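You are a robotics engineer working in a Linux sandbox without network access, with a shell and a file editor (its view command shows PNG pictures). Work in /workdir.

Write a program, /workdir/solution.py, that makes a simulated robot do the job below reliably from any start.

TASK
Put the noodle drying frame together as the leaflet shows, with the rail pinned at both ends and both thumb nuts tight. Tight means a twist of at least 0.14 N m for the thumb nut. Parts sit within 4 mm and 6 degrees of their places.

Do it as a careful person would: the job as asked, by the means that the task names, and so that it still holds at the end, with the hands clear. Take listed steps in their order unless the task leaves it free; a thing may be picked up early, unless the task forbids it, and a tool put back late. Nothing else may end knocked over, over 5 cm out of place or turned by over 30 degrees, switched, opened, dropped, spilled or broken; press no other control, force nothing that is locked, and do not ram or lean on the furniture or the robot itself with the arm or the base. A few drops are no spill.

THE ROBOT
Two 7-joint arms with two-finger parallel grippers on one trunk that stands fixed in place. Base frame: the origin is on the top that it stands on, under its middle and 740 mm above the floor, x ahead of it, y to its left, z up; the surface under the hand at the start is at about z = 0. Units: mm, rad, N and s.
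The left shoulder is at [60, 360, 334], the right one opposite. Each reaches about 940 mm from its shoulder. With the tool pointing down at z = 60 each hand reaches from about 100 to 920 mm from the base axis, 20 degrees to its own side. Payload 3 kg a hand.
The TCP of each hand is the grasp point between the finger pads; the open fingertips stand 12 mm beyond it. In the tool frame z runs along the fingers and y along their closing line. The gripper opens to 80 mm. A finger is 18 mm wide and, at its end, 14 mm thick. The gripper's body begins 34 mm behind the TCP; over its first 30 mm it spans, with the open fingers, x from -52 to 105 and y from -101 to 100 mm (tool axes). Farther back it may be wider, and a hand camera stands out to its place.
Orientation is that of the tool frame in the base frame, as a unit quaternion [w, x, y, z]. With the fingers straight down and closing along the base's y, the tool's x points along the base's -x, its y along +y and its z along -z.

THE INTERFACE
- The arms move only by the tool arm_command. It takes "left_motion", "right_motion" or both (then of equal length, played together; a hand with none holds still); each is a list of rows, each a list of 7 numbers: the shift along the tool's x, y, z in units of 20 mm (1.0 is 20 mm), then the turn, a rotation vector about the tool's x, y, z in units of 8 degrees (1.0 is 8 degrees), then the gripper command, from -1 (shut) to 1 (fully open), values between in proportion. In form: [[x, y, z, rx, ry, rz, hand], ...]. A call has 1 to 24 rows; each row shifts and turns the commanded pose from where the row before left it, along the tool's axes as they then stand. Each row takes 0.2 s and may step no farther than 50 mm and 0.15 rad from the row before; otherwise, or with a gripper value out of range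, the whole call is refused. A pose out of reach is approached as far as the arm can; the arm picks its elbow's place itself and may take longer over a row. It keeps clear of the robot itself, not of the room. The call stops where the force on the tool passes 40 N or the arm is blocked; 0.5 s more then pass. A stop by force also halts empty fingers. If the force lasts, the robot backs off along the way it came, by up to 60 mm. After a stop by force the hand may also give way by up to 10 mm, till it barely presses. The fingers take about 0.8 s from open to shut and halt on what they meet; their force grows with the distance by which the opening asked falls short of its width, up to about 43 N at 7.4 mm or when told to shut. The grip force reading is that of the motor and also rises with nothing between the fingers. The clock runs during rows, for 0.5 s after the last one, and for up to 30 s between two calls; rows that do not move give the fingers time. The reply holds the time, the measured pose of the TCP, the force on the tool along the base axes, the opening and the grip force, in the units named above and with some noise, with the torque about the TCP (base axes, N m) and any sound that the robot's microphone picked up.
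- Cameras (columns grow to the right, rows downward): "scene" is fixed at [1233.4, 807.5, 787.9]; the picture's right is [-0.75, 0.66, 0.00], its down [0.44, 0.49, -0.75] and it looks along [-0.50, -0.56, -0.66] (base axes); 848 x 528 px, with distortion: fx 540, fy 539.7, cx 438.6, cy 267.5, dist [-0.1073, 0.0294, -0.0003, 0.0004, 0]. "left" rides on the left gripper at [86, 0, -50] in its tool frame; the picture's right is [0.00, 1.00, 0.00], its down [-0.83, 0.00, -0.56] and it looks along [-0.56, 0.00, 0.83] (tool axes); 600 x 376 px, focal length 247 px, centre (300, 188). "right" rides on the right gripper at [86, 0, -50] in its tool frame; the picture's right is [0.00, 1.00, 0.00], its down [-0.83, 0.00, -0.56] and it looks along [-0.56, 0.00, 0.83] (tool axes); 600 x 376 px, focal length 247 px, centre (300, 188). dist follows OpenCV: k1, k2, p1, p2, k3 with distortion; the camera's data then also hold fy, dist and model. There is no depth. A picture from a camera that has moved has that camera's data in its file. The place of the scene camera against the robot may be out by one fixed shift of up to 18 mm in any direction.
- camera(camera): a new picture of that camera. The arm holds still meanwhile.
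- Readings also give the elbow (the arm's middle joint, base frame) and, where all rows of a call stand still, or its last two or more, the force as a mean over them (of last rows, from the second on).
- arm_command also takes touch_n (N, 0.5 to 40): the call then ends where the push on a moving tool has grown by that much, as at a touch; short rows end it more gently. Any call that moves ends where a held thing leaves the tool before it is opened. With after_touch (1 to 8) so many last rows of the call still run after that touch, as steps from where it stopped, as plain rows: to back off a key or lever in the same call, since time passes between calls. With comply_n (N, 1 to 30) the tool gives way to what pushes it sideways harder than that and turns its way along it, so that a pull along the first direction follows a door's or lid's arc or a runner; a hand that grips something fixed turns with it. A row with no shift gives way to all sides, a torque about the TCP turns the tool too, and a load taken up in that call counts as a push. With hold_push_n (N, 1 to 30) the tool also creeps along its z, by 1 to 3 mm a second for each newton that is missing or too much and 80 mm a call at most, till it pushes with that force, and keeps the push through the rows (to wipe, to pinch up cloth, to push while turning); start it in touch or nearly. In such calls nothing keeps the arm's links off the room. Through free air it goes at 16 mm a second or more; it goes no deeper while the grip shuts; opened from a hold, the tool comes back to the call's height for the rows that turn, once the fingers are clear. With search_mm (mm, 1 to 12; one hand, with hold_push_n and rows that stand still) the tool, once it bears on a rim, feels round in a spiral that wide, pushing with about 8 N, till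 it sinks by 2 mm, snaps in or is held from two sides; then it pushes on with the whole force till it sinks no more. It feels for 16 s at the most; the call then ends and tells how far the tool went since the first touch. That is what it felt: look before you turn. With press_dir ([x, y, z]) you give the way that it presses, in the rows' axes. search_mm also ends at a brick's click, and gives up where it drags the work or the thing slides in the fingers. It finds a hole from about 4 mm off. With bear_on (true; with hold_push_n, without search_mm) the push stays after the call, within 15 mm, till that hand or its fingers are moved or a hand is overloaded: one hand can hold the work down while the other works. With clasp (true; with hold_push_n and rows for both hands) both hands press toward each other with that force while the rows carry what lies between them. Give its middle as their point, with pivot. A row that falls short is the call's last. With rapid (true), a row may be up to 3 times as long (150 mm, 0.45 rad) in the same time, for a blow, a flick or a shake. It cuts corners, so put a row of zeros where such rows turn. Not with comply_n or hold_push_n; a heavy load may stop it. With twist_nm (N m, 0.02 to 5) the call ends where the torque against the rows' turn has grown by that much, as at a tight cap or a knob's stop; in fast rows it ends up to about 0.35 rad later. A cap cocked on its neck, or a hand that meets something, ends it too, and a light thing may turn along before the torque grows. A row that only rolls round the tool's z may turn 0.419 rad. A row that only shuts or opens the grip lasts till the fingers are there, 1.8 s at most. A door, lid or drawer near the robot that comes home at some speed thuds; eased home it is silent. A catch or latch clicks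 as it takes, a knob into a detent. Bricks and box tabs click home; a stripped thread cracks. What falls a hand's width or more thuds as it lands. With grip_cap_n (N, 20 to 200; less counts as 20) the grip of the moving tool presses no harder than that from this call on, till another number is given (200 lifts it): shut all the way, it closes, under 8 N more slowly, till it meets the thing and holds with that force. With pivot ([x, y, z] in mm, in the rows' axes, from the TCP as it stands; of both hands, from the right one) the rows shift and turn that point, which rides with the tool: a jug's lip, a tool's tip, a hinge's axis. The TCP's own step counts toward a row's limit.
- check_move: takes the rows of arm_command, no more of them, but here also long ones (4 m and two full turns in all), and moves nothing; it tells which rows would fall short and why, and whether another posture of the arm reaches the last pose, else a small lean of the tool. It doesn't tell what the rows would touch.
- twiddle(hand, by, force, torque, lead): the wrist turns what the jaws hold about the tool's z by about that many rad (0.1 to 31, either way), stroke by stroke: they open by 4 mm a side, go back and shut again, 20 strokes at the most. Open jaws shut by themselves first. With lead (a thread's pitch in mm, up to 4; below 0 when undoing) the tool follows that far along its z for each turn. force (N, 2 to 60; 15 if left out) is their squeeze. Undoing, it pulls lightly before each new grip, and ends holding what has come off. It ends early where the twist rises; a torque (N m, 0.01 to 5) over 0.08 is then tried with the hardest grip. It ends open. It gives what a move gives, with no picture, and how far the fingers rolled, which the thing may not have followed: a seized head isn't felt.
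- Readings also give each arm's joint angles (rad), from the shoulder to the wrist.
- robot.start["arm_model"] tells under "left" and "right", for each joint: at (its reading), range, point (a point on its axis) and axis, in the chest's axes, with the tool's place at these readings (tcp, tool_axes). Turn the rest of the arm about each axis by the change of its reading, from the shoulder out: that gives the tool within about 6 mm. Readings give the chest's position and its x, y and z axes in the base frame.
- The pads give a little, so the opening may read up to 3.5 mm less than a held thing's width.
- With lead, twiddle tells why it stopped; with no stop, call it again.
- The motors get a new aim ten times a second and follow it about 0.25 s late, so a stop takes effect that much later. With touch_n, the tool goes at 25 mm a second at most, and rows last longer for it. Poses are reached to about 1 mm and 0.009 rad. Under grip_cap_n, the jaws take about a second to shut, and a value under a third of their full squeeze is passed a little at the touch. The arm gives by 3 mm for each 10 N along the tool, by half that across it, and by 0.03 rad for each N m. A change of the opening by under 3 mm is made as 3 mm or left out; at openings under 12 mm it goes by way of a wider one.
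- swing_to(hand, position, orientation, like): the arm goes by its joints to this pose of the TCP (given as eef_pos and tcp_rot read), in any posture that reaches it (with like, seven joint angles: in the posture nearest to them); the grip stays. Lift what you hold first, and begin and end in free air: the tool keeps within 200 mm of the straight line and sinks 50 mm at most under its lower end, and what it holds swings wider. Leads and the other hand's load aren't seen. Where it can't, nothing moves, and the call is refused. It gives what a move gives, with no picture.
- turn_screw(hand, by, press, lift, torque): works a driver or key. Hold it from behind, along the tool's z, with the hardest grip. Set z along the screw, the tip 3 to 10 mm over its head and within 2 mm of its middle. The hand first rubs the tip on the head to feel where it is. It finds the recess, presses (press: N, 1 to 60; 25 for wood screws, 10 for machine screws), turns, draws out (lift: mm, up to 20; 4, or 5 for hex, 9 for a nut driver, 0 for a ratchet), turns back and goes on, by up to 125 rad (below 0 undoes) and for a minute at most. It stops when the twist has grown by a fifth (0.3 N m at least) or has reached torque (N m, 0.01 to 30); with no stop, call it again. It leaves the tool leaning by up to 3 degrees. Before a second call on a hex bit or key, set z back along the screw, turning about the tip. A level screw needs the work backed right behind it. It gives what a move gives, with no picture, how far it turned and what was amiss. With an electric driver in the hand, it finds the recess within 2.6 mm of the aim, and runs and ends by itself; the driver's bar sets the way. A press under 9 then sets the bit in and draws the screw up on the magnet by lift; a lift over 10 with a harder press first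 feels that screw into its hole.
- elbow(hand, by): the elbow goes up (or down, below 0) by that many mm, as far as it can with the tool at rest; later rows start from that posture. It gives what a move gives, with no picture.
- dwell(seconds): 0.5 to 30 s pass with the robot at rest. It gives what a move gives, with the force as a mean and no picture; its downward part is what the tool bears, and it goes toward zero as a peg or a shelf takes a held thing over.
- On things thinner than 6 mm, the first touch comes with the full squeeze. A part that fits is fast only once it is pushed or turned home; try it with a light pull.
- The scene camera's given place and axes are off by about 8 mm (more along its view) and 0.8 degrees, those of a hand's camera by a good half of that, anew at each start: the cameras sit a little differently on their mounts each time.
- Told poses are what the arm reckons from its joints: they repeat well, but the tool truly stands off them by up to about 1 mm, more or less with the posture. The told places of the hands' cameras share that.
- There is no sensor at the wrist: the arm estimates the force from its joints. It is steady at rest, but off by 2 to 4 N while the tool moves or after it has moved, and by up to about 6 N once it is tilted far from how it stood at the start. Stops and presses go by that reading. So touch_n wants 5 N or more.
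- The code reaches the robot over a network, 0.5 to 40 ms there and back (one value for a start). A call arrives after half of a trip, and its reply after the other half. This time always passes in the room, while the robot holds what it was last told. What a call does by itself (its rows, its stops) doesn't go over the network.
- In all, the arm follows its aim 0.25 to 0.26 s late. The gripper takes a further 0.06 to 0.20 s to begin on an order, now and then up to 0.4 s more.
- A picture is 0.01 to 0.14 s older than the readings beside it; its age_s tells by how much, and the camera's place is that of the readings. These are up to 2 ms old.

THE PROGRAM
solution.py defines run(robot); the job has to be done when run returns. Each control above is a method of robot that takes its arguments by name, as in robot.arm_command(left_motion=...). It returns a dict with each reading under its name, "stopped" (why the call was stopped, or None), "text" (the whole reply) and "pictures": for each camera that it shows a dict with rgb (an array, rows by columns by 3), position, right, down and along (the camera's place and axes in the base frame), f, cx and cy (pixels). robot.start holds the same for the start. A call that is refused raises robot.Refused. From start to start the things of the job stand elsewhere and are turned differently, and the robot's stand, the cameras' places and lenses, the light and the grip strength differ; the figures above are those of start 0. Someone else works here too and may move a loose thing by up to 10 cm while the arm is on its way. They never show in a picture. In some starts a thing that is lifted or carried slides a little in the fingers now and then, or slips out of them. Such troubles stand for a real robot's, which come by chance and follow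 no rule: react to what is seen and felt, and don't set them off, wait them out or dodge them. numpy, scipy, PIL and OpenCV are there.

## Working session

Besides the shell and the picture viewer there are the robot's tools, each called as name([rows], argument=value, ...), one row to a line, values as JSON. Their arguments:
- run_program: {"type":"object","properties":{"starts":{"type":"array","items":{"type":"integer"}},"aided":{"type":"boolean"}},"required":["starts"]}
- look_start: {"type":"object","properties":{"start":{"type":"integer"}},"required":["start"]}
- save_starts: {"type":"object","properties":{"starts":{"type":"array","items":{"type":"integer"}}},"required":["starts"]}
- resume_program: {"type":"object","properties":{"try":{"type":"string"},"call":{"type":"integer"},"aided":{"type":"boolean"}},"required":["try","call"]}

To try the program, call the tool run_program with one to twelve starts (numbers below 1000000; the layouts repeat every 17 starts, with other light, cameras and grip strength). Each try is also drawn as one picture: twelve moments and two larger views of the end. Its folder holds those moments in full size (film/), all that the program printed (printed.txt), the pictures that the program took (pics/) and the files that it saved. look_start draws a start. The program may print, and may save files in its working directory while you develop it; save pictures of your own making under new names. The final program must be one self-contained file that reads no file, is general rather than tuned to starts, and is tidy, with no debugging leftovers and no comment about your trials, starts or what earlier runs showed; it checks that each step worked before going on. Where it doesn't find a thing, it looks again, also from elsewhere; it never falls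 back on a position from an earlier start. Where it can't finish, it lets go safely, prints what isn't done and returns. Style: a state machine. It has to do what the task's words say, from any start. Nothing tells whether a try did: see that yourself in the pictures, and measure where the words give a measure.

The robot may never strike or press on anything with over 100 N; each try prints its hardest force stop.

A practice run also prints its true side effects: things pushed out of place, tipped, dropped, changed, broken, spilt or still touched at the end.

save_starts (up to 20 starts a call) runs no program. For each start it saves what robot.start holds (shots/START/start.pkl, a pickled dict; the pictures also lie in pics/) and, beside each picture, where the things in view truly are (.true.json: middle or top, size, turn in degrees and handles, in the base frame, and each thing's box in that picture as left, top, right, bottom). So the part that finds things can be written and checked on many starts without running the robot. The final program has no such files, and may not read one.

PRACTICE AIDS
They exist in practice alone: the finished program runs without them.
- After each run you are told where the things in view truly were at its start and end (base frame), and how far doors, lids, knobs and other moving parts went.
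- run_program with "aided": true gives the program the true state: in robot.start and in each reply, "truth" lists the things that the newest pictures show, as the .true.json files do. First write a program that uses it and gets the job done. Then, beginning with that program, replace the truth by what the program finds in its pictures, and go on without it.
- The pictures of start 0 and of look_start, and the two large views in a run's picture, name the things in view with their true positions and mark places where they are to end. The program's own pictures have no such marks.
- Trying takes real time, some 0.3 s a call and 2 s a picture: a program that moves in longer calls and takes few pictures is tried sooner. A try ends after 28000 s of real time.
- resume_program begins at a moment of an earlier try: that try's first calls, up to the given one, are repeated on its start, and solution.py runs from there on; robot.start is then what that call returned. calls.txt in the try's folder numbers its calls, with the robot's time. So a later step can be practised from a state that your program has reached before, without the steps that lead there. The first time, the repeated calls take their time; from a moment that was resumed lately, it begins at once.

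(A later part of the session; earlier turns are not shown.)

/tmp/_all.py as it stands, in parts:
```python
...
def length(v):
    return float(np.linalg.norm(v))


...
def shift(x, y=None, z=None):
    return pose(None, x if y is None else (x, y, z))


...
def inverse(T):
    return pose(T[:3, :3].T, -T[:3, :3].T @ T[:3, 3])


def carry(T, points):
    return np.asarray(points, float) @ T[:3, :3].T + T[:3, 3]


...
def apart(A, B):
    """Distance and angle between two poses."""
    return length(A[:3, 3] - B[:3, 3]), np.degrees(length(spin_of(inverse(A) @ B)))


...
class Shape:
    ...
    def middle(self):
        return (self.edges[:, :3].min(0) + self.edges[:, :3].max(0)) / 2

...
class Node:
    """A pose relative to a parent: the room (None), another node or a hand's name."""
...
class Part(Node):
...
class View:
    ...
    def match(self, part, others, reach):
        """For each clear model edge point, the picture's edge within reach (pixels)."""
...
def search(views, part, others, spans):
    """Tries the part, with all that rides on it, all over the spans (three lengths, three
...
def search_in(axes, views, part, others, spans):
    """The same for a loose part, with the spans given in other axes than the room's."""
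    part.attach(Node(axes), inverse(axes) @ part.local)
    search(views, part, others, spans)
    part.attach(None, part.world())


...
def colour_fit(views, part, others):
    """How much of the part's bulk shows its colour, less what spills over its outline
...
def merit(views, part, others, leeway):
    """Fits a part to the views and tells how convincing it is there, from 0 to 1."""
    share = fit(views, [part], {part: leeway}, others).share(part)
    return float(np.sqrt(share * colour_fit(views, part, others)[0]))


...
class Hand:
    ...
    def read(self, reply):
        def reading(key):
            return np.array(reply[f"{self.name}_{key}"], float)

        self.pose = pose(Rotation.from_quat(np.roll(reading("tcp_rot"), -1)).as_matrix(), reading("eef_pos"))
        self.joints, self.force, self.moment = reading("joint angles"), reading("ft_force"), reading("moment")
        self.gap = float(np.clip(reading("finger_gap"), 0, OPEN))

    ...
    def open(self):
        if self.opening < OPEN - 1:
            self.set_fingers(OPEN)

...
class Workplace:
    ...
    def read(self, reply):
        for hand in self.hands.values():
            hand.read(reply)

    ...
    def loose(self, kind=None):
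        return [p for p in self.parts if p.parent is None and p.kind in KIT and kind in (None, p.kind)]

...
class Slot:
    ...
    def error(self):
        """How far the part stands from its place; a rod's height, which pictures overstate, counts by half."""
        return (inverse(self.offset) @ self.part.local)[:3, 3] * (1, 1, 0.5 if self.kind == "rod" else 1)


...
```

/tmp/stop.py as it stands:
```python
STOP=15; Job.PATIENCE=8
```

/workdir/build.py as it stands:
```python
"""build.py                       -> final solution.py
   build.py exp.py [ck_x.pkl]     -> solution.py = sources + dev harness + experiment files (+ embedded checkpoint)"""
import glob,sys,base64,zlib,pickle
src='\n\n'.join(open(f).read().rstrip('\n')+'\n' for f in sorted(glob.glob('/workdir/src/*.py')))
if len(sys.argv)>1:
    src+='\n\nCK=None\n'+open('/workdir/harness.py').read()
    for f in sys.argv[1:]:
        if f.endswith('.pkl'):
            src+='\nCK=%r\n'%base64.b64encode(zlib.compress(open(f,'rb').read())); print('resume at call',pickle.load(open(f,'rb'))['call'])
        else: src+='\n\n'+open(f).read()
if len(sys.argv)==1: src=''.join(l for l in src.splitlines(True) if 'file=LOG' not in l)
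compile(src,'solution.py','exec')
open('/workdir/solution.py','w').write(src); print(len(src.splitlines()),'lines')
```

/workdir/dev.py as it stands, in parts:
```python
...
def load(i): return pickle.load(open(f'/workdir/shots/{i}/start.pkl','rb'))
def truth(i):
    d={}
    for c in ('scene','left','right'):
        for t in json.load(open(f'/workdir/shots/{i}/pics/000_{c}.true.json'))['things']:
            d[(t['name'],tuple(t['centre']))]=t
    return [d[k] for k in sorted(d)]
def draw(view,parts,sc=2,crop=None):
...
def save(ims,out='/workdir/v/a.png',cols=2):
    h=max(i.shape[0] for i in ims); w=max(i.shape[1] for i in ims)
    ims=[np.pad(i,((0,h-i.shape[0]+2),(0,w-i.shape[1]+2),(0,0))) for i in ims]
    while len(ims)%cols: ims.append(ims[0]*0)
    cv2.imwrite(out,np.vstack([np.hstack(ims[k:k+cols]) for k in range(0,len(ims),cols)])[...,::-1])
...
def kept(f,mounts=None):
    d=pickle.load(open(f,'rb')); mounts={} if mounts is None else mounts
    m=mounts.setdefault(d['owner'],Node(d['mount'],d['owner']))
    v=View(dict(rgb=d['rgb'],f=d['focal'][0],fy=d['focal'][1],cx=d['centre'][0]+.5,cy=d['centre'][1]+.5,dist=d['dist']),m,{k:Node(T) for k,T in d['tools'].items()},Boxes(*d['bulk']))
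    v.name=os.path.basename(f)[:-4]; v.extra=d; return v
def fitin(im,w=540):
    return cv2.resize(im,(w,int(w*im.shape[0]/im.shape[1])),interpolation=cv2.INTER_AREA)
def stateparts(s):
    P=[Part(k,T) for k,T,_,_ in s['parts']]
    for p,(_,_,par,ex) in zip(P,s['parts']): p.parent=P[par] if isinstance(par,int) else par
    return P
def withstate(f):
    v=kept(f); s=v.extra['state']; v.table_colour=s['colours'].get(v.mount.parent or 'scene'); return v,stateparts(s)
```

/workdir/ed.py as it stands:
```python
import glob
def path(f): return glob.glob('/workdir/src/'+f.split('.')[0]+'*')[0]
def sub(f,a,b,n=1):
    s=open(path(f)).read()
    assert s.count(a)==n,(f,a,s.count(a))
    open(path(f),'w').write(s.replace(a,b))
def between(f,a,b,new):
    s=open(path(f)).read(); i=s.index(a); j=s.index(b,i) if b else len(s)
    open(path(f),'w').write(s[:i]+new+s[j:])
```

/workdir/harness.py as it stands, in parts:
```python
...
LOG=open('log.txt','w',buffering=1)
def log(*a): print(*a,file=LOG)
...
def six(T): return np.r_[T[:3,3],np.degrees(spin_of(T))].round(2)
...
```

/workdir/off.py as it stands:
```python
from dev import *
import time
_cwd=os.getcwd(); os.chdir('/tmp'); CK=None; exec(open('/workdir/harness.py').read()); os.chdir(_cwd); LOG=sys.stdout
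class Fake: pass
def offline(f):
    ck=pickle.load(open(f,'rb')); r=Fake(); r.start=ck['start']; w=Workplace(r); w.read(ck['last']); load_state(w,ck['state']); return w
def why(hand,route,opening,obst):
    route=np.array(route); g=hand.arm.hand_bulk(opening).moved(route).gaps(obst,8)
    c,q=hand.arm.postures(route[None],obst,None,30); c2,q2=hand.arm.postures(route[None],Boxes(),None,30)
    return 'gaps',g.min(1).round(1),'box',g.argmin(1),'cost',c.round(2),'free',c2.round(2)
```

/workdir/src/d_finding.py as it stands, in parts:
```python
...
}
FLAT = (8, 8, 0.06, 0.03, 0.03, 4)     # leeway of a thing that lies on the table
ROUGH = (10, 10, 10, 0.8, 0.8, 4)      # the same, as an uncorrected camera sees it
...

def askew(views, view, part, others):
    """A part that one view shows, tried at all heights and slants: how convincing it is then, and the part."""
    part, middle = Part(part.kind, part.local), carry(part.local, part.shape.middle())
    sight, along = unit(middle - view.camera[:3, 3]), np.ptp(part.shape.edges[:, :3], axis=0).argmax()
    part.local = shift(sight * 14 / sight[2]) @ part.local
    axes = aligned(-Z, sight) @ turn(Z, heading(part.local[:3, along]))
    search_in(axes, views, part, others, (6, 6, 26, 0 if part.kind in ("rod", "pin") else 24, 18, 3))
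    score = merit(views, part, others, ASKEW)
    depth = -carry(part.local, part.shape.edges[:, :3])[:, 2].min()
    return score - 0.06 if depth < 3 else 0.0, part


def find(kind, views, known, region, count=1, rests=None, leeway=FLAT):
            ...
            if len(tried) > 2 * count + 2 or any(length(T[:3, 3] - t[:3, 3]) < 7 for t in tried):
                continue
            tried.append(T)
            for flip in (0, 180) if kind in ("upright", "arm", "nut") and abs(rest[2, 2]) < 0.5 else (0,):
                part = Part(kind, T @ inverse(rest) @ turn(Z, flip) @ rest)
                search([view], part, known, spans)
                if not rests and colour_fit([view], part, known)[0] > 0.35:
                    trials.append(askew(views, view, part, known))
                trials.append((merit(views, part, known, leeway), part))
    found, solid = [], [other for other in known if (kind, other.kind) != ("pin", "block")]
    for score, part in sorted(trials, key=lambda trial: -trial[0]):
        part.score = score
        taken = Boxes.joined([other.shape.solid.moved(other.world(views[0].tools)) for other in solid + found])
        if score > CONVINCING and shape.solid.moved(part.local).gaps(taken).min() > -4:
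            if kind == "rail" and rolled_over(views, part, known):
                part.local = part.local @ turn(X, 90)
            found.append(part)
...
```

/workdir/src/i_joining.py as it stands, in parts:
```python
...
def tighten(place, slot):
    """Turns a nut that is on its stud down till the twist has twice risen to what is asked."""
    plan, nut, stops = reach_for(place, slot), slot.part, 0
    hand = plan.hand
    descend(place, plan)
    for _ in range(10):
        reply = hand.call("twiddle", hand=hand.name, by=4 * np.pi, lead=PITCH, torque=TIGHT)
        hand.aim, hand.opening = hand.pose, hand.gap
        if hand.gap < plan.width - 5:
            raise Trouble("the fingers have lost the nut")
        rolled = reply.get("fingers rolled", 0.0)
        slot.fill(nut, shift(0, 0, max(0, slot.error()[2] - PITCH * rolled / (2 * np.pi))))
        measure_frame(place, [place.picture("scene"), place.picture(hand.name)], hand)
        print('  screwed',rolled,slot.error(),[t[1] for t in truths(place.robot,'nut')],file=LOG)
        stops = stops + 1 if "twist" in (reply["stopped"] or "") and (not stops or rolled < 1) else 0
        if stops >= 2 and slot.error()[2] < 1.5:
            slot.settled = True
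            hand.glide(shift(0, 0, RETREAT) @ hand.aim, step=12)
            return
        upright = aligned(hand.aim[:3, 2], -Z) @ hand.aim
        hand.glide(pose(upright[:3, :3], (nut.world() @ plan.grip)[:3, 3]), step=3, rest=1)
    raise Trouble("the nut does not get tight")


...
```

View /workdir/v/a.png

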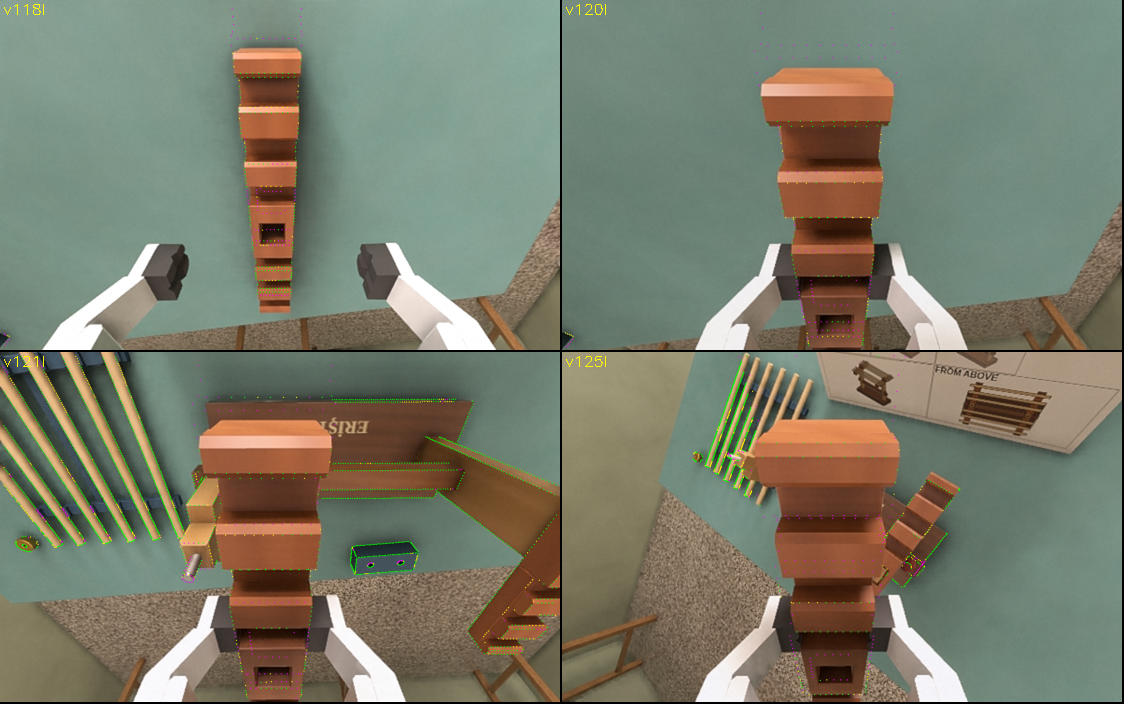

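```bash
cd /workdir && ls shots | tr '\n' ' '; cat > t_.py <<'E'
from dev import *
import glob,re
T={}
for d in glob.glob('shots/*'):
    i=int(d.split('/')[1]); T.setdefault(i%17,truth(i))
print(sorted(T))
err={}
for f in sorted(glob.glob('runs/03[4-9]*/ck_00.pkl')+glob.glob('runs/04*/ck_00.pkl')):
    i=int(re.search(r'start(\d+)',f).group(1)); ck=pickle.load(open(f,'rb'))
    for p in stateparts(ck['state']):
        c=[t for t in T[i%17] if t['name'].endswith(p.kind)]
        if not c: continue
        m=carry(p.local,p.shape.middle()); e=min(length(m[:2]-t['centre'][:2]) for t in c)
        err.setdefault(p.kind,[]).append(e)
        if e>4: print(f[5:18],i%17,p.kind,m[:2],round(e,1))
for k,e in err.items(): print(k,len(e),np.percentile(e,(50,90,99,100)))
E
python3 t_.py
```

```text
0 1 10 11 12 13 14 15 16 2 3 4 5 6 7 8 9 [0, 1, 2, 3, 4, 5, 6, 7, 8, 9, 10, 11, 12, 13, 14, 15, 16]
039_start98/c 13 arm [719.61 637.11] 16.5
041_start103/ 1 arm [704.17 648.01] 14.7
041_start106/ 4 rod [ 412.62 -443.03] 9.4
041_start106/ 4 rod [ 393.12 -401.38] 27.9
042_start100/ 15 pin [814.84 107.25] 21.0
043_start115/ 13 arm [719.17 637.82] 16.7
043_start120/ 1 arm [689.29 651.44] 29.9
043_start123/ 4 rod [ 398.85 -402.24] 22.2
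plank 68 [0.48 0.97 1.2  1.25]
upright 136 [1.1  1.78 2.16 2.22]
rail 68 [0.55 1.14 1.42 1.51]
arm 135 [ 1.2   2.06 16.59 29.93]
rod 408 [ 1.47  2.31  3.02 27.88]
pin 136 [ 0.99  1.67  2.46 20.97]
nut 136 [0.75 1.27 1.69 2.07]
```

```bash
cd /workdir && cat > sur.py <<'E'
from off import *
def survey_views(run):
    w=offline(f'runs/{run}/ck_00.pkl'); views=[]
    for f in sorted(glob.glob(f'runs/{run}/v0*.pkl'))[:11]:
        v=kept(f); s=v.extra['state']; n=v.mount.parent
        v.mount=w.hands[n].mount if n else Node(w.scene_camera); v.table_colour=w.table_colours.get(n or 'scene'); views.append(v)
    return w,views
E
cat > t_.py <<'E'
from sur import *
ims=[]
for run in ('043_start120','043_start115','043_start123'):
    w,views=survey_views(run)
    kind='rod' if '123' in run else 'arm'
    for p in w.loose(kind): print(run,six(p.local),[round(v.match(p,w.parts,1.5).weights.sum()) for v in views])
    for v in views[1:3] if kind=='arm' else views[3:5]: ims.append(fitin(draw(v,w.parts),600))
save(ims)
E
python3 t_.py
```

```text
043_start120 [683.37 531.71   0.01  -0.    -0.    97.78] [53, 18, 75, 0, 0, 86, 0, 0, 14, 0, 89]
043_start120 [689.29 651.44   0.     0.     0.    76.52] [40, 0, 39, 0, 0, 64, 0, 0, 0, 0, 34]
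043_start115 [611.92 533.34   0.02  -0.    -0.    88.29] [52, 17, 25, 0, 0, 79, 0, 0, 0, 0, 71]
043_start115 [719.17 637.82   0.01  -0.    -0.   115.66] [50, 0, 25, 0, 0, 60, 0, 0, 0, 0, 31]
043_start123 [ 422.07 -443.96   16.02   -0.      0.      1.31] [88, 0, 0, 74, 82, 0, 77, 49, 57, 0, 0]
043_start123 [ 423.9  -530.6    15.99   -0.      0.      1.27] [93, 0, 0, 89, 92, 0, 66, 5, 43, 0, 0]
043_start123 [ 423.11 -486.13   15.99   -0.      0.01    1.3 ] [90, 0, 0, 80, 92, 0, 72, 18, 53, 0, 0]
043_start123 [ 424.77 -570.73   15.97   -0.      0.01    1.28] [94, 0, 0, 93, 91, 0, 61, 0, 35, 0, 0]
043_start123 [ 420.83 -359.62   16.05   -0.      0.01    1.3 ] [85, 0, 0, 56, 87, 0, 92, 78, 72, 5, 71]
043_start123 [ 398.85 -402.24   16.04   -0.      0.      1.25] [85, 0, 0, 64, 84, 0, 91, 68, 56, 0, 0]
```

View /workdir/v/a.png

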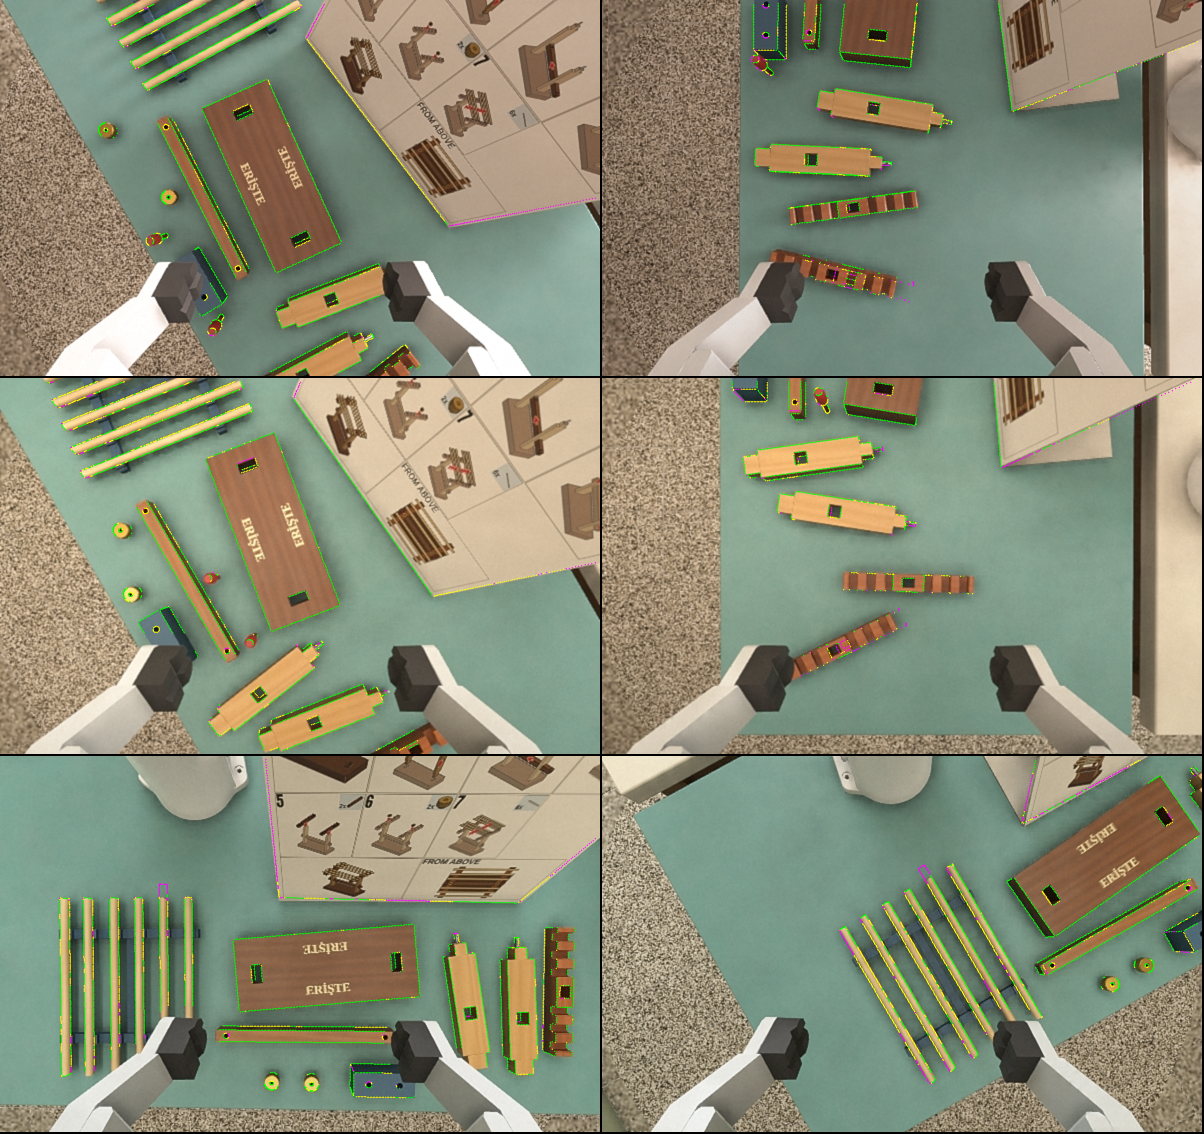

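```bash
cd /workdir && cat > e_.py <<'E'
from ed import *
sub('d_','''def askew(views''','''def slid_along(views, part, others, span):
    """Slides a long part that lies loose to where the views show its ends, and tells whether that was far."""
    if part.kind not in LONG:
        return False
    slid, others = Part(part.kind, part.local), [other for other in others if other is not part]
    search_in(part.local, views, slid, others, np.r_[span * LONG[part.kind], 0, 0, 0])
    gain = colour_fit(views, slid, others)[0] - colour_fit(views, part, others)[0]
    print('  along',part.kind,round(apart(slid.local, part.local)[0],1),round(gain,3),file=LOG)
    if apart(slid.local, part.local)[0] < 7 or gain < 0.01:
        return False
    part.local = slid.local
    return True


def askew(views''')
sub('d_','''FLAT = (8, 8''','''LONG = {"upright": Z, "rail": X, "arm": Y, "rod": X}
FLAT = (8, 8''')
sub('d_','''                trials.append((merit(views, part, known, leeway), part))''','''                slid_along(views, part, known, 40)
                trials.append((merit(views, part, known, leeway), part))''')
sub('i_','''if stops >= 2 and slot.error()[2] < 1.5:''','''if stops >= 2 and slot.error()[2] < 3:''')
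E
python3 e_.py && cat > t_.py <<'E'
from off import *
import re,io
import builtins
random=np.random.default_rng(0)
LOGN=open('/dev/null','w'); import dev; dev.LOG=LOGN
res={}
for run in sorted(glob.glob('runs/043*')+glob.glob('runs/041_start10[1-6]')):
    t=open(run+'/log.txt').read()
    for m in re.finditer(r'PLAN (upright|rail|arm|rod) (\w)\w+ \S+ \[([^\]]*)\].*\nSTATE pick\n(?:(?!STATE|PLAN).*\n)*?   = (v\d+[lr])\n.*\n   = (v\d+s)\n(.*)',t):
        kind,_,pos,a,b,nxt=m.groups()
        try: va,P=withstate(f'{run}/{a}.pkl'); vb,_=withstate(f'{run}/{b}.pkl')
        except Exception as e: continue
        pos=np.array(pos.split(),float)
        c=[p for p in P if p.kind==kind and p.parent is None and length(p.local[:3,3]-pos)<15]
        if not c: continue
        part=c[0]; T=part.local; views=[va,vb]
        moved=slid_along(views,part,P,100)
        if moved: print(run,a,kind,'moved',(inverse(T)@part.local)[:3,3])
        T=part.local
        d=random.choice([-1,1])*random.uniform(12,95)
        part.local=T@shift(d*LONG[kind]); ok=slid_along(views,part,P,100); e=apart(T,part.local)[0]
        res.setdefault(kind,[]).append(e)
        if e>8: print('   ',run,a,kind,'shift',round(d),ok,round(e,1))
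for k,e in res.items(): print(k,len(e),np.percentile(e,(50,80,90,100)))
E
time python3 t_.py
```

```text
    runs/041_start101 v154l rod shift 80 True 49.7
    runs/041_start101 v166r rod shift -15 False 14.8
    runs/041_start101 v172r rod shift 73 False 72.6
    runs/041_start101 v178l rod shift 84 True 25.6
    runs/041_start101 v184r rod shift -57 False 56.9
    runs/041_start102 v055r rail shift -66 False 65.7
    runs/041_start102 v188l rod shift 69 True 42.9
    runs/041_start102 v194r rod shift 66 False 66.0
    runs/041_start102 v200r rod shift 44 False 44.3
runs/041_start102 v206r rod moved [-22.  -0.   0.]
    runs/041_start102 v212r rod shift 56 False 55.6
    runs/041_start102 v218r rod shift 38 False 37.8
runs/041_start103 v099l arm moved [  0. -16.  -0.]
    runs/041_start103 v153l rod shift 45 False 44.5
    runs/041_start103 v159l rod shift -31 False 30.9
    runs/041_start103 v165r rod shift 64 True 55.7
    runs/041_start103 v171r rod shift -81 False 81.1
    runs/041_start103 v177r rod shift -77 True 69.3
    runs/041_start103 v183r rod shift -85 False 84.7
    runs/041_start104 v263l rod shift 28 False 28.5
    runs/041_start104 v269r rod shift -20 False 19.5
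    runs/041_start104 v275r rod shift 37 False 36.8
    runs/041_start104 v293r rod shift -42 False 42.3
    runs/041_start105 v148r rod shift -95 True 50.6
    runs/041_start105 v166r rod shift -56 False 55.9
    runs/041_start105 v178r rod shift -73 True 51.0
    runs/041_start106 v035r rail shift 22 False 21.5
    runs/041_start106 v172r rod shift -93 True 16.7
    runs/041_start106 v178r rod shift -86 False 85.9
    runs/041_start106 v190r rod shift 31 True 11.3
    runs/041_start106 v196r rod shift 89 True 32.7
    runs/041_start106 v202r rod shift 34 False 34.1
    runs/043_start114 v148r rod shift -13 False 13.3
    runs/043_start114 v160r rod shift 89 True 55.1
    runs/043_start114 v172r rod shift -18 False 17.5
    runs/043_start114 v178r rod shift 48 False 47.7
runs/043_start115 v097l arm moved [  0. -16.   0.]
    runs/043_start116 v167r rod shift 43 False 42.7
    runs/043_start116 v173r rod shift 58 False 57.9
    runs/043_start116 v185r rod shift 24 False 24.1
    runs/043_start116 v191r rod shift 88 True 77.5
    runs/043_start117 v147r rod shift -35 False 34.7
    runs/043_start117 v171r rod shift -44 False 43.6
    runs/043_start117 v177r rod shift -48 False 47.7
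    runs/043_start118 v158l rod shift 38 False 38.2
    runs/043_start118 v164r rod shift 27 False 27.2
    runs/043_start118 v170r rod shift -79 True 53.4
    runs/043_start118 v176r rod shift 67 False 67.4
    runs/043_start118 v182r rod shift 89 True 52.8
    runs/043_start119 v168l rod shift -59 False 58.6
    runs/043_start119 v180r rod shift 56 False 55.7
    runs/043_start119 v192r rod shift 94 True 67.5
    runs/043_start119 v198r rod shift -13 False 12.5
runs/043_start120 v118l arm moved [  0. -30.  -0.]
    runs/043_start120 v133l arm shift 92 True 29.9
    runs/043_start120 v181l rod shift -53 False 53.5
    runs/043_start120 v187l rod shift -74 True 51.8
    runs/043_start120 v205r rod shift 19 False 19.3
    runs/043_start120 v211r rod shift 45 False 44.8
    runs/043_start121 v139l rod shift -84 True 8.1
    runs/043_start121 v157r rod shift -38 False 38.4
    runs/043_start121 v169r rod shift -54 True 16.1
    runs/043_start122 v145r rod shift -78 True 54.5
    runs/043_start122 v157r rod shift -62 False 62.0
    runs/043_start123 v035r rail shift 39 False 39.0
    runs/043_start124 v027l rail shift 78 True 24.1
    runs/043_start124 v162r rod shift -83 True 70.7
    runs/043_start124 v168r rod shift 24 False 23.5
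    runs/043_start124 v174r rod shift -80 True 56.2
    runs/043_start125 v155l rod shift 76 True 49.7
    runs/043_start125 v161l rod shift 20 False 19.8
    runs/043_start125 v173r rod shift 52 False 51.5
    runs/043_start125 v179r rod shift -48 False 47.6
    runs/043_start125 v185r rod shift 61 False 60.7
upright 40 [0.51 0.84 0.98 3.87]
rail 23 [ 0.69  2.47 23.6  65.72]
arm 38 [ 0.37  0.69  1.13 29.88]
rod 96 [31.75 55.6  64.01 85.86]
real	0m58.851s
user	0m55.372s
sys	0m1.486s
```

```bash
cd /workdir && wc -l src/* && cat go.sh
```

```text
   179 src/a_geometry.py
   271 src/b_shapes.py
   230 src/c_fitting.py
   293 src/d_finding.py
   241 src/e_arm.py
   118 src/f_hands.py
   283 src/g_cell.py
   444 src/h_picking.py
   510 src/i_joining.py
   147 src/j_job.py
  2716 total
#!/bin/bash
# go.sh STOP [ck.pkl] [PATIENCE]
cd /workdir; echo "STOP=$1; Job.PATIENCE=${3:-2}" > /tmp/stop.py; python3 build.py xj.py /tmp/stop.py ${2#-}
```

```bash
cd /workdir && cat src/d_*
```

```text
# ----------------------------------------------------------------------------
# Finding things in pictures
# ----------------------------------------------------------------------------

# Ranges of redness, blueness and brightness (see colour_logs), each less the table's
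COLOURS = {
    "table": ((-0.2, 0.17), (-0.15, 0.13), (-1.3, 1.0)),
    "brown": ((0.45, 1.0), (-0.27, 0.2), (-1.9, 0.3)),
    "pale": ((0.25, 0.7), (-0.29, 0.04), (-0.9, 1.0)),
    "red": ((0.72, 3.0), (0.24, 2.0), (-2.7, 0.2)),
    "brass": ((0.08, 0.8), (-2.0, -0.23), (-1.6, 1.2)),
    "blue": ((-0.4, 0.3), (0.15, 1.0), (-2.2, 0.0)),
    "glare": ((0.08, 0.6), (0.06, 0.5), (0.1, 3.0)),
}
WOOD = {"brown", "pale"}

# How each kind of thing can lie, the usual ways first
RESTS = {
    "plank": [pose()],
    "upright": [shift(0, 0, 8) @ turn(Y, 90) @ shift(0, 0, -85), shift(0, 0, 23) @ turn(X, 90) @ shift(0, 0, -85)],
    "rail": [shift(0, 0, 10), shift(0, 0, 10) @ turn(X, 90)],
    "arm": [pose(), shift(0, 0, 14) @ turn(Y, 90) @ shift(0, 0, -11), shift(0, 0, ARM_TOP) @ turn(Y, 180)],
    "pin": [shift(0, 0, SHANK + 1), shift(0, 0, 9) @ turn(Y, 90), shift(0, 0, 20) @ turn(Y, 180)],
    "nut": [pose(), shift(0, 0, 12.4) @ turn(Y, 90) @ shift(0, 0, -8), shift(0, 0, NUT_TOP) @ turn(Y, 180)],
    "rod": [shift(0, 0, 16), shift(0, 0, ROD_RADIUS), shift(0, 0, PLANK_TOP + SHOULDER + ARM_TOP + 2)],
    "block": [pose()],
}
LONG = {"upright": Z, "rail": X, "arm": Y, "rod": X}
FLAT = (8, 8, 0.06, 0.03, 0.03, 4)     # leeway of a thing that lies on the table
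ROUGH = (10, 10, 10, 0.8, 0.8, 4)      # the same, as an uncorrected camera sees it
ASKEW = (5, 5, 5, 6, 6, 4)             # leeway of a thing that has fallen on others
CONVINCING = 0.63                      # least merit of a thing that counts as seen


def colour_logs(view):
    red, green, blue = np.log(view.smooth + 4).transpose(2, 0, 1)
    return np.dstack([red - green, blue + red / 2 - 1.5 * green, green])


def table_colour(view):
    """The commonest blue-green colour in a view."""
    logs = colour_logs(view)[::3, ::3].reshape(-1, 3)
    logs = logs[(logs[:, 0] < -0.05) & (logs[:, 1] < -0.05) & (logs[:, 1] > -0.45)]
    return np.median(logs, axis=0) if len(logs) > 2000 else None


def colour_map(view, colour):
    """How well each pixel fits a colour, from 0 to 1."""
    if colour not in view.cache:
        logs = colour_logs(view) - view.table_colour
        low, high = np.array(COLOURS[colour]).T
        depth = np.minimum(logs - low, high - logs) / (0.08, 0.08, 0.3)
        view.cache[colour] = np.clip(depth.min(2) + 0.5, 0, 1).astype(np.float32)
    return view.cache[colour]


def corners(boxes):
    signs = np.array(list(itertools.product(both(1), repeat=3)))
    return np.array([carry(T, signs * (half + radius))
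                     for T, half, radius in zip(boxes.poses, boxes.halves, boxes.radii)]).reshape(-1, 8, 3)


def silhouette(view, boxes):
    """The pixels that boxes cover."""
    mask, camera = np.zeros(view.rgb.shape[:2], np.uint8), view.camera
    for box in corners(boxes):
        depth = carry(inverse(camera), box)[:, 2]
        if depth.max() > 10:
            front, back = box[depth > 10], box[depth <= 10]
            a, b = depth[depth > 10, None], depth[None, depth <= 10]
            cut = front[:, None] + ((a - 10) / (a - b))[..., None] * (back[None] - front[:, None])
            pixels = view.project(np.vstack([front, cut.reshape(-1, 3)]), camera)
            cv2.fillConvexPoly(mask, cv2.convexHull(np.round(pixels).astype(np.int32)), 1)
    return mask


def ground(region, cell, height=0.0):
    """A grid of points over ((x0, x1), (y0, y1)), indexed by y and x."""
    x, y = np.meshgrid(*[np.arange(low, high, cell) for low, high in region])
    return np.dstack([x, y, np.full_like(x, height)])


def guesses(view, shape, rest, region, known, count):
    """Poses within a region at which a patch of the thing's colour has its outline."""
    box = corners(shape.hull.moved(rest))
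    if shape.kind == "pin" and abs(rest[2, 2]) > 0.5:
        box = box[1:]
    low, high = box.min((0, 1)), box.max((0, 1))
    size = (high - low)[:2].max()
    cell = 2.0 if size < 100 else 3.0
    reach = int((np.abs([low[:2], high[:2]]).max() * 1.15 + 30) / cell)
    points = ground([(a - reach * cell, b + reach * cell) for a, b in region], cell, (low[2] + high[2]) / 2)
    pixels = view.project(points)
    alike = [p.shape.solid.grown(2).moved(p.world(view.tools)) for p in known
             if p.kind == "leaflet" or p.shape.colour == shape.colour or WOOD >= {p.shape.colour, shape.colour}]
    hidden = silhouette(view, Boxes.joined([view.bulk] + alike))
    seen = sample(1 - hidden.astype(np.float32), pixels)
    patch = sample(colour_map(view, shape.colour), pixels) * seen
    sight = view.camera[:3, 3] - points[patch > 0.5].mean(0) if (patch > 0.5).any() else Z
    smear = min(length(sight[:2]) / max(sight[2], 1), 1.5) * (high[2] - low[2]) / 2
    round_about = size < 30 and abs(rest[2, 2]) > 0.5
    best, yaws = None, None
    for yaw in [0] if round_about else np.arange(0, 360 if shape.kind == "pin" else 180, min(1300 / size, 30)):
        inner = np.zeros((2 * reach + 1,) * 2, np.uint8)
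        for b in box:
            outline = carry(turn(Z, yaw), b)[:, :2] / cell + reach
            cv2.fillConvexPoly(inner, cv2.convexHull(np.round(outline * 16).astype(np.int32)), 1, shift=4)
        away = cv2.distanceTransform(1 - inner, cv2.DIST_L2, 3) * cell
        halo = (away > smear + 1) & (away < smear + 10)
        template = (inner / inner.sum() - 1.0 * halo / halo.sum()).astype(np.float32)
        score = cv2.matchTemplate(patch, template, cv2.TM_CCORR)
        score = cv2.GaussianBlur(score, (0, 0), 1.0)
        if best is None:
            best, yaws = score, np.zeros(score.shape)
        else:
            yaws[score > best] = yaw
            best = np.maximum(best, score)
    found = []
    spacing = int(max((high - low)[:2].min() / 2, 12) / cell) * 2 + 1
    peaks = np.argwhere((best >= cv2.dilate(best, np.ones((spacing, spacing), np.uint8))) & (best > 0.25))
    for row, column in sorted(peaks.tolist(), key=lambda p: -best[p[0], p[1]])[:count]:
        x, y, _ = points[row + reach, column + reach]
        found.append((best[row, column], shift(x, y, 0) @ turn(Z, yaws[row, column]) @ rest))
    return found


def leaflet_guess(views, region):
    """The pose at which the leaflet's outline has the table outside it and none inside."""
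    edges = SHAPES["leaflet"].edges[::16]
    outward = unit(edges[:, 6:9] + edges[:, 9:12])
    yaws = np.arange(-40, 41, 5)
    for cell in (24, 8, 3):
        spots = ground(region, cell).reshape(-1, 1, 3)
        scores = np.zeros((len(yaws), len(spots)))
        for (k, yaw), view in itertools.product(enumerate(yaws), views):
            out, inner = (view.project(spots + carry(turn(Z, yaw), edges[:, :3] + s * cell * outward)) for s in (1, -1))
            table = colour_map(view, "table")
            scores[k] += ((sample(table, out) - 1.5 * sample(table, inner)) * view.inside(inner)).sum(1)
        k, spot = np.unravel_index(scores.argmax(), scores.shape)
        region = [(middle - 2 * cell, middle + 2 * cell) for middle in spots[spot, 0, :2]]
        best = shift(spots[spot, 0]) @ turn(Z, yaws[k])
        yaws = yaws[k] + np.arange(-3, 4) * cell / 14
    return best


def find_leaflet(views):
    """The leaflet, if its outline is borne out by one of the views."""
    guess = leaflet_guess(views, ((100, 800), both(600)))
    for view in views:
        seen = Part("leaflet", guess)
        search([view], seen, [], (16, 16, 10, 0, 0, 2))
        result = fit([view], [seen], {seen: ROUGH})
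        if result.share(seen) > 0.8 and result.amount(seen) > 35:
            return Part("leaflet", guess)
    return None


def colour_fit(views, part, others):
    """How much of the part's bulk shows its colour, less what spills over its outline
    (0 to 1), and the largest share of the part that one view shows free of glare."""
    filled, spilt, shown = [np.zeros(0)], [np.zeros(1)], 0.0
    for view in views:
        T, eye = part.world(view.tools), view.camera[:3, 3]
        near = [o.shape.solid.grown(1).moved(o.world(view.tools)) for o in others if o is not part]
        points = carry(T, part.shape.inner_points())
        pixels = view.project(points)
        clear = view.inside(pixels) & (sample(colour_map(view, "glare"), pixels) < 0.5)
        clear[clear] = ~Boxes.joined([view.bulk] + near).hide(points[clear], eye)
        if clear.mean() < 0.15:
            continue
        shown, colour = max(shown, clear.mean()), colour_map(view, part.shape.colour)
        filled.append(sample(colour, pixels[clear]))
        e = view.visible_edges(part, others)
        beside = (e.pixels + e.normals * (2 + 2.5 * view.focal[0] / length(T[:3, 3] - eye)))[e.rim]
        taken = silhouette(view, Boxes.joined(near + [part.shape.solid.moved(T)]))
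        spilt.append(sample(colour, beside[sample(taken, beside) == 0]))
    filled = np.concatenate(filled)
    return filled.sum() / max(len(filled), 1) * (1 - np.concatenate(spilt).mean()), shown


def merit(views, part, others, leeway):
    """Fits a part to the views and tells how convincing it is there, from 0 to 1."""
    share = fit(views, [part], {part: leeway}, others).share(part)
    return float(np.sqrt(share * colour_fit(views, part, others)[0]))


def rolled_over(views, rail, others):
    """Whether close views show a rail's pin holes, as dark spots, in other faces than its pose has them."""
    votes = 0
    for view, end, normal in itertools.product(views, both(1), (Z, -Z, Y, -Y)):
        T, eye = rail.world(view.tools), view.camera[:3, 3]
        points = carry(T, np.outer(end * (PIN_X + np.array([3, 1.5, 0, -1.5, -3, -13, -16])), X) + 10 * normal)
        sight, pixels = eye - points[2], view.project(points)
        screens = Boxes.joined([view.bulk] + [o.shape.solid.grown(2).moved(o.world(view.tools))
                                              for o in others if o is not rail])
        if (length(sight) < 450 and angle_between(sight, T[:3, :3] @ normal) < 62 and view.inside(pixels).all()
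                and not screens.hide(points, eye).any()):
            red = sample(view.smooth, pixels)[:, 0]
            ratio = red[:5].min() / max(red[5:].min(), 1)
            print('  hole',view.mount.parent,end,normal,round(length(sight)),round(ratio,2),file=LOG)
            votes += (int(ratio < 0.55) - int(ratio > 0.8)) * (1 if normal[2] else -1)
    return votes < 0


def slid_along(views, part, others, span):
    """Slides a long part that lies loose to where the views show its ends, and tells whether that was far."""
    if part.kind not in LONG:
        return False
    slid, others = Part(part.kind, part.local), [other for other in others if other is not part]
    search_in(part.local, views, slid, others, np.r_[span * LONG[part.kind], 0, 0, 0])
    gain = colour_fit(views, slid, others)[0] - colour_fit(views, part, others)[0]
    print('  along',part.kind,round(apart(slid.local, part.local)[0],1),round(gain,3),file=LOG)
    if apart(slid.local, part.local)[0] < 7 or gain < 0.01:
        return False
    part.local = slid.local
    return True


def askew(views, view, part, others):
    """A part that one view shows, tried at all heights and slants: how convincing it is then, and the part."""
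    part, middle = Part(part.kind, part.local), carry(part.local, part.shape.middle())
    sight, along = unit(middle - view.camera[:3, 3]), np.ptp(part.shape.edges[:, :3], axis=0).argmax()
    part.local = shift(sight * 14 / sight[2]) @ part.local
    axes = aligned(-Z, sight) @ turn(Z, heading(part.local[:3, along]))
    search_in(axes, views, part, others, (6, 6, 26, 0 if part.kind in ("rod", "pin") else 24, 18, 3))
    score = merit(views, part, others, ASKEW)
    depth = -carry(part.local, part.shape.edges[:, :3])[:, 2].min()
    return score - 0.06 if depth < 3 else 0.0, part


def find(kind, views, known, region, count=1, rests=None, leeway=FLAT):
    """Up to count things of a kind that the hands' cameras show within a region, the most convincing
    first. Unless it is told how they lie, they may lie in any way, also askew on other things."""
    shape, trials = SHAPES[kind], []
    doubt = {"plank": 45, "pin": 8, "nut": 8, "rod": 10}.get(kind, 16)
    spans = (doubt, doubt, leeway[2], 0, 0, {"pin": 15, "nut": 15, "rod": 2.5}.get(kind, 5))
    for rest in rests or RESTS[kind]:
        seeds = [(score, T, view) for view in views if view.mount.parent
                 for score, T in guesses(view, shape, rest, region, known, count + 2)]
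        tried = []
        for _, T, view in sorted(seeds, key=lambda seed: -seed[0]):
            if len(tried) > 2 * count + 2 or any(length(T[:3, 3] - t[:3, 3]) < 7 for t in tried):
                continue
            tried.append(T)
            for flip in (0, 180) if kind in ("upright", "arm", "nut") and abs(rest[2, 2]) < 0.5 else (0,):
                part = Part(kind, T @ inverse(rest) @ turn(Z, flip) @ rest)
                search([view], part, known, spans)
                if not rests and colour_fit([view], part, known)[0] > 0.35:
                    trials.append(askew(views, view, part, known))
                slid_along(views, part, known, 40)
                trials.append((merit(views, part, known, leeway), part))
    found, solid = [], [other for other in known if (kind, other.kind) != ("pin", "block")]
    for score, part in sorted(trials, key=lambda trial: -trial[0]):
        part.score = score
        taken = Boxes.joined([other.shape.solid.moved(other.world(views[0].tools)) for other in solid + found])
        if score > CONVINCING and shape.solid.moved(part.local).gaps(taken).min() > -4:
            if kind == "rail" and rolled_over(views, part, known):
                part.local = part.local @ turn(X, 90)
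            found.append(part)
    if 0 < len(found) < count:
        found += find(kind, views, known + found, region, count - len(found), rests, leeway)
    return found[:count]


def around(T, radius):
    return [(middle - radius, middle + radius) for middle in T[:2, 3]]


def calibrate(views, plank, others):
    """Corrects the cameras' mounts so that all views agree about the plank."""
    matches = []
    for view in views:
        seen = Part("plank", plank.local)
        doubt = 10 + 0.075 * apart(view.camera, plank.local)[0]
        search_in(view.camera, [view], seen, others, (doubt, doubt, 20, 0, 0, 2))
        result = fit([view], [seen], {seen: ROUGH}, others, (5, 4, 2.5, 1.5))
        if result.share(seen) > 0.7:
            result.matches[0].part = plank
            matches += result.matches
    if matches:
        fit(views, [plank], {plank: FLAT, **camera_leeway(views)}, others, (40, 12, 4, 1.5), matches)
    return {m.view for m in matches}


def camera_leeway(views):
    free = {}
    for view in views:
        if view.mount.parent:
            free[view.mount] = (6, 6, 6, 0.6, 0.6, 0.6)
            free[view.tools[view.mount.parent]] = (0.5, 0.5, 0.5, 0.08, 0.08, 0.08)
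        else:
            free[view.mount] = (15, 15, 15, 0.9, 0.9, 0.9)
    return free
```

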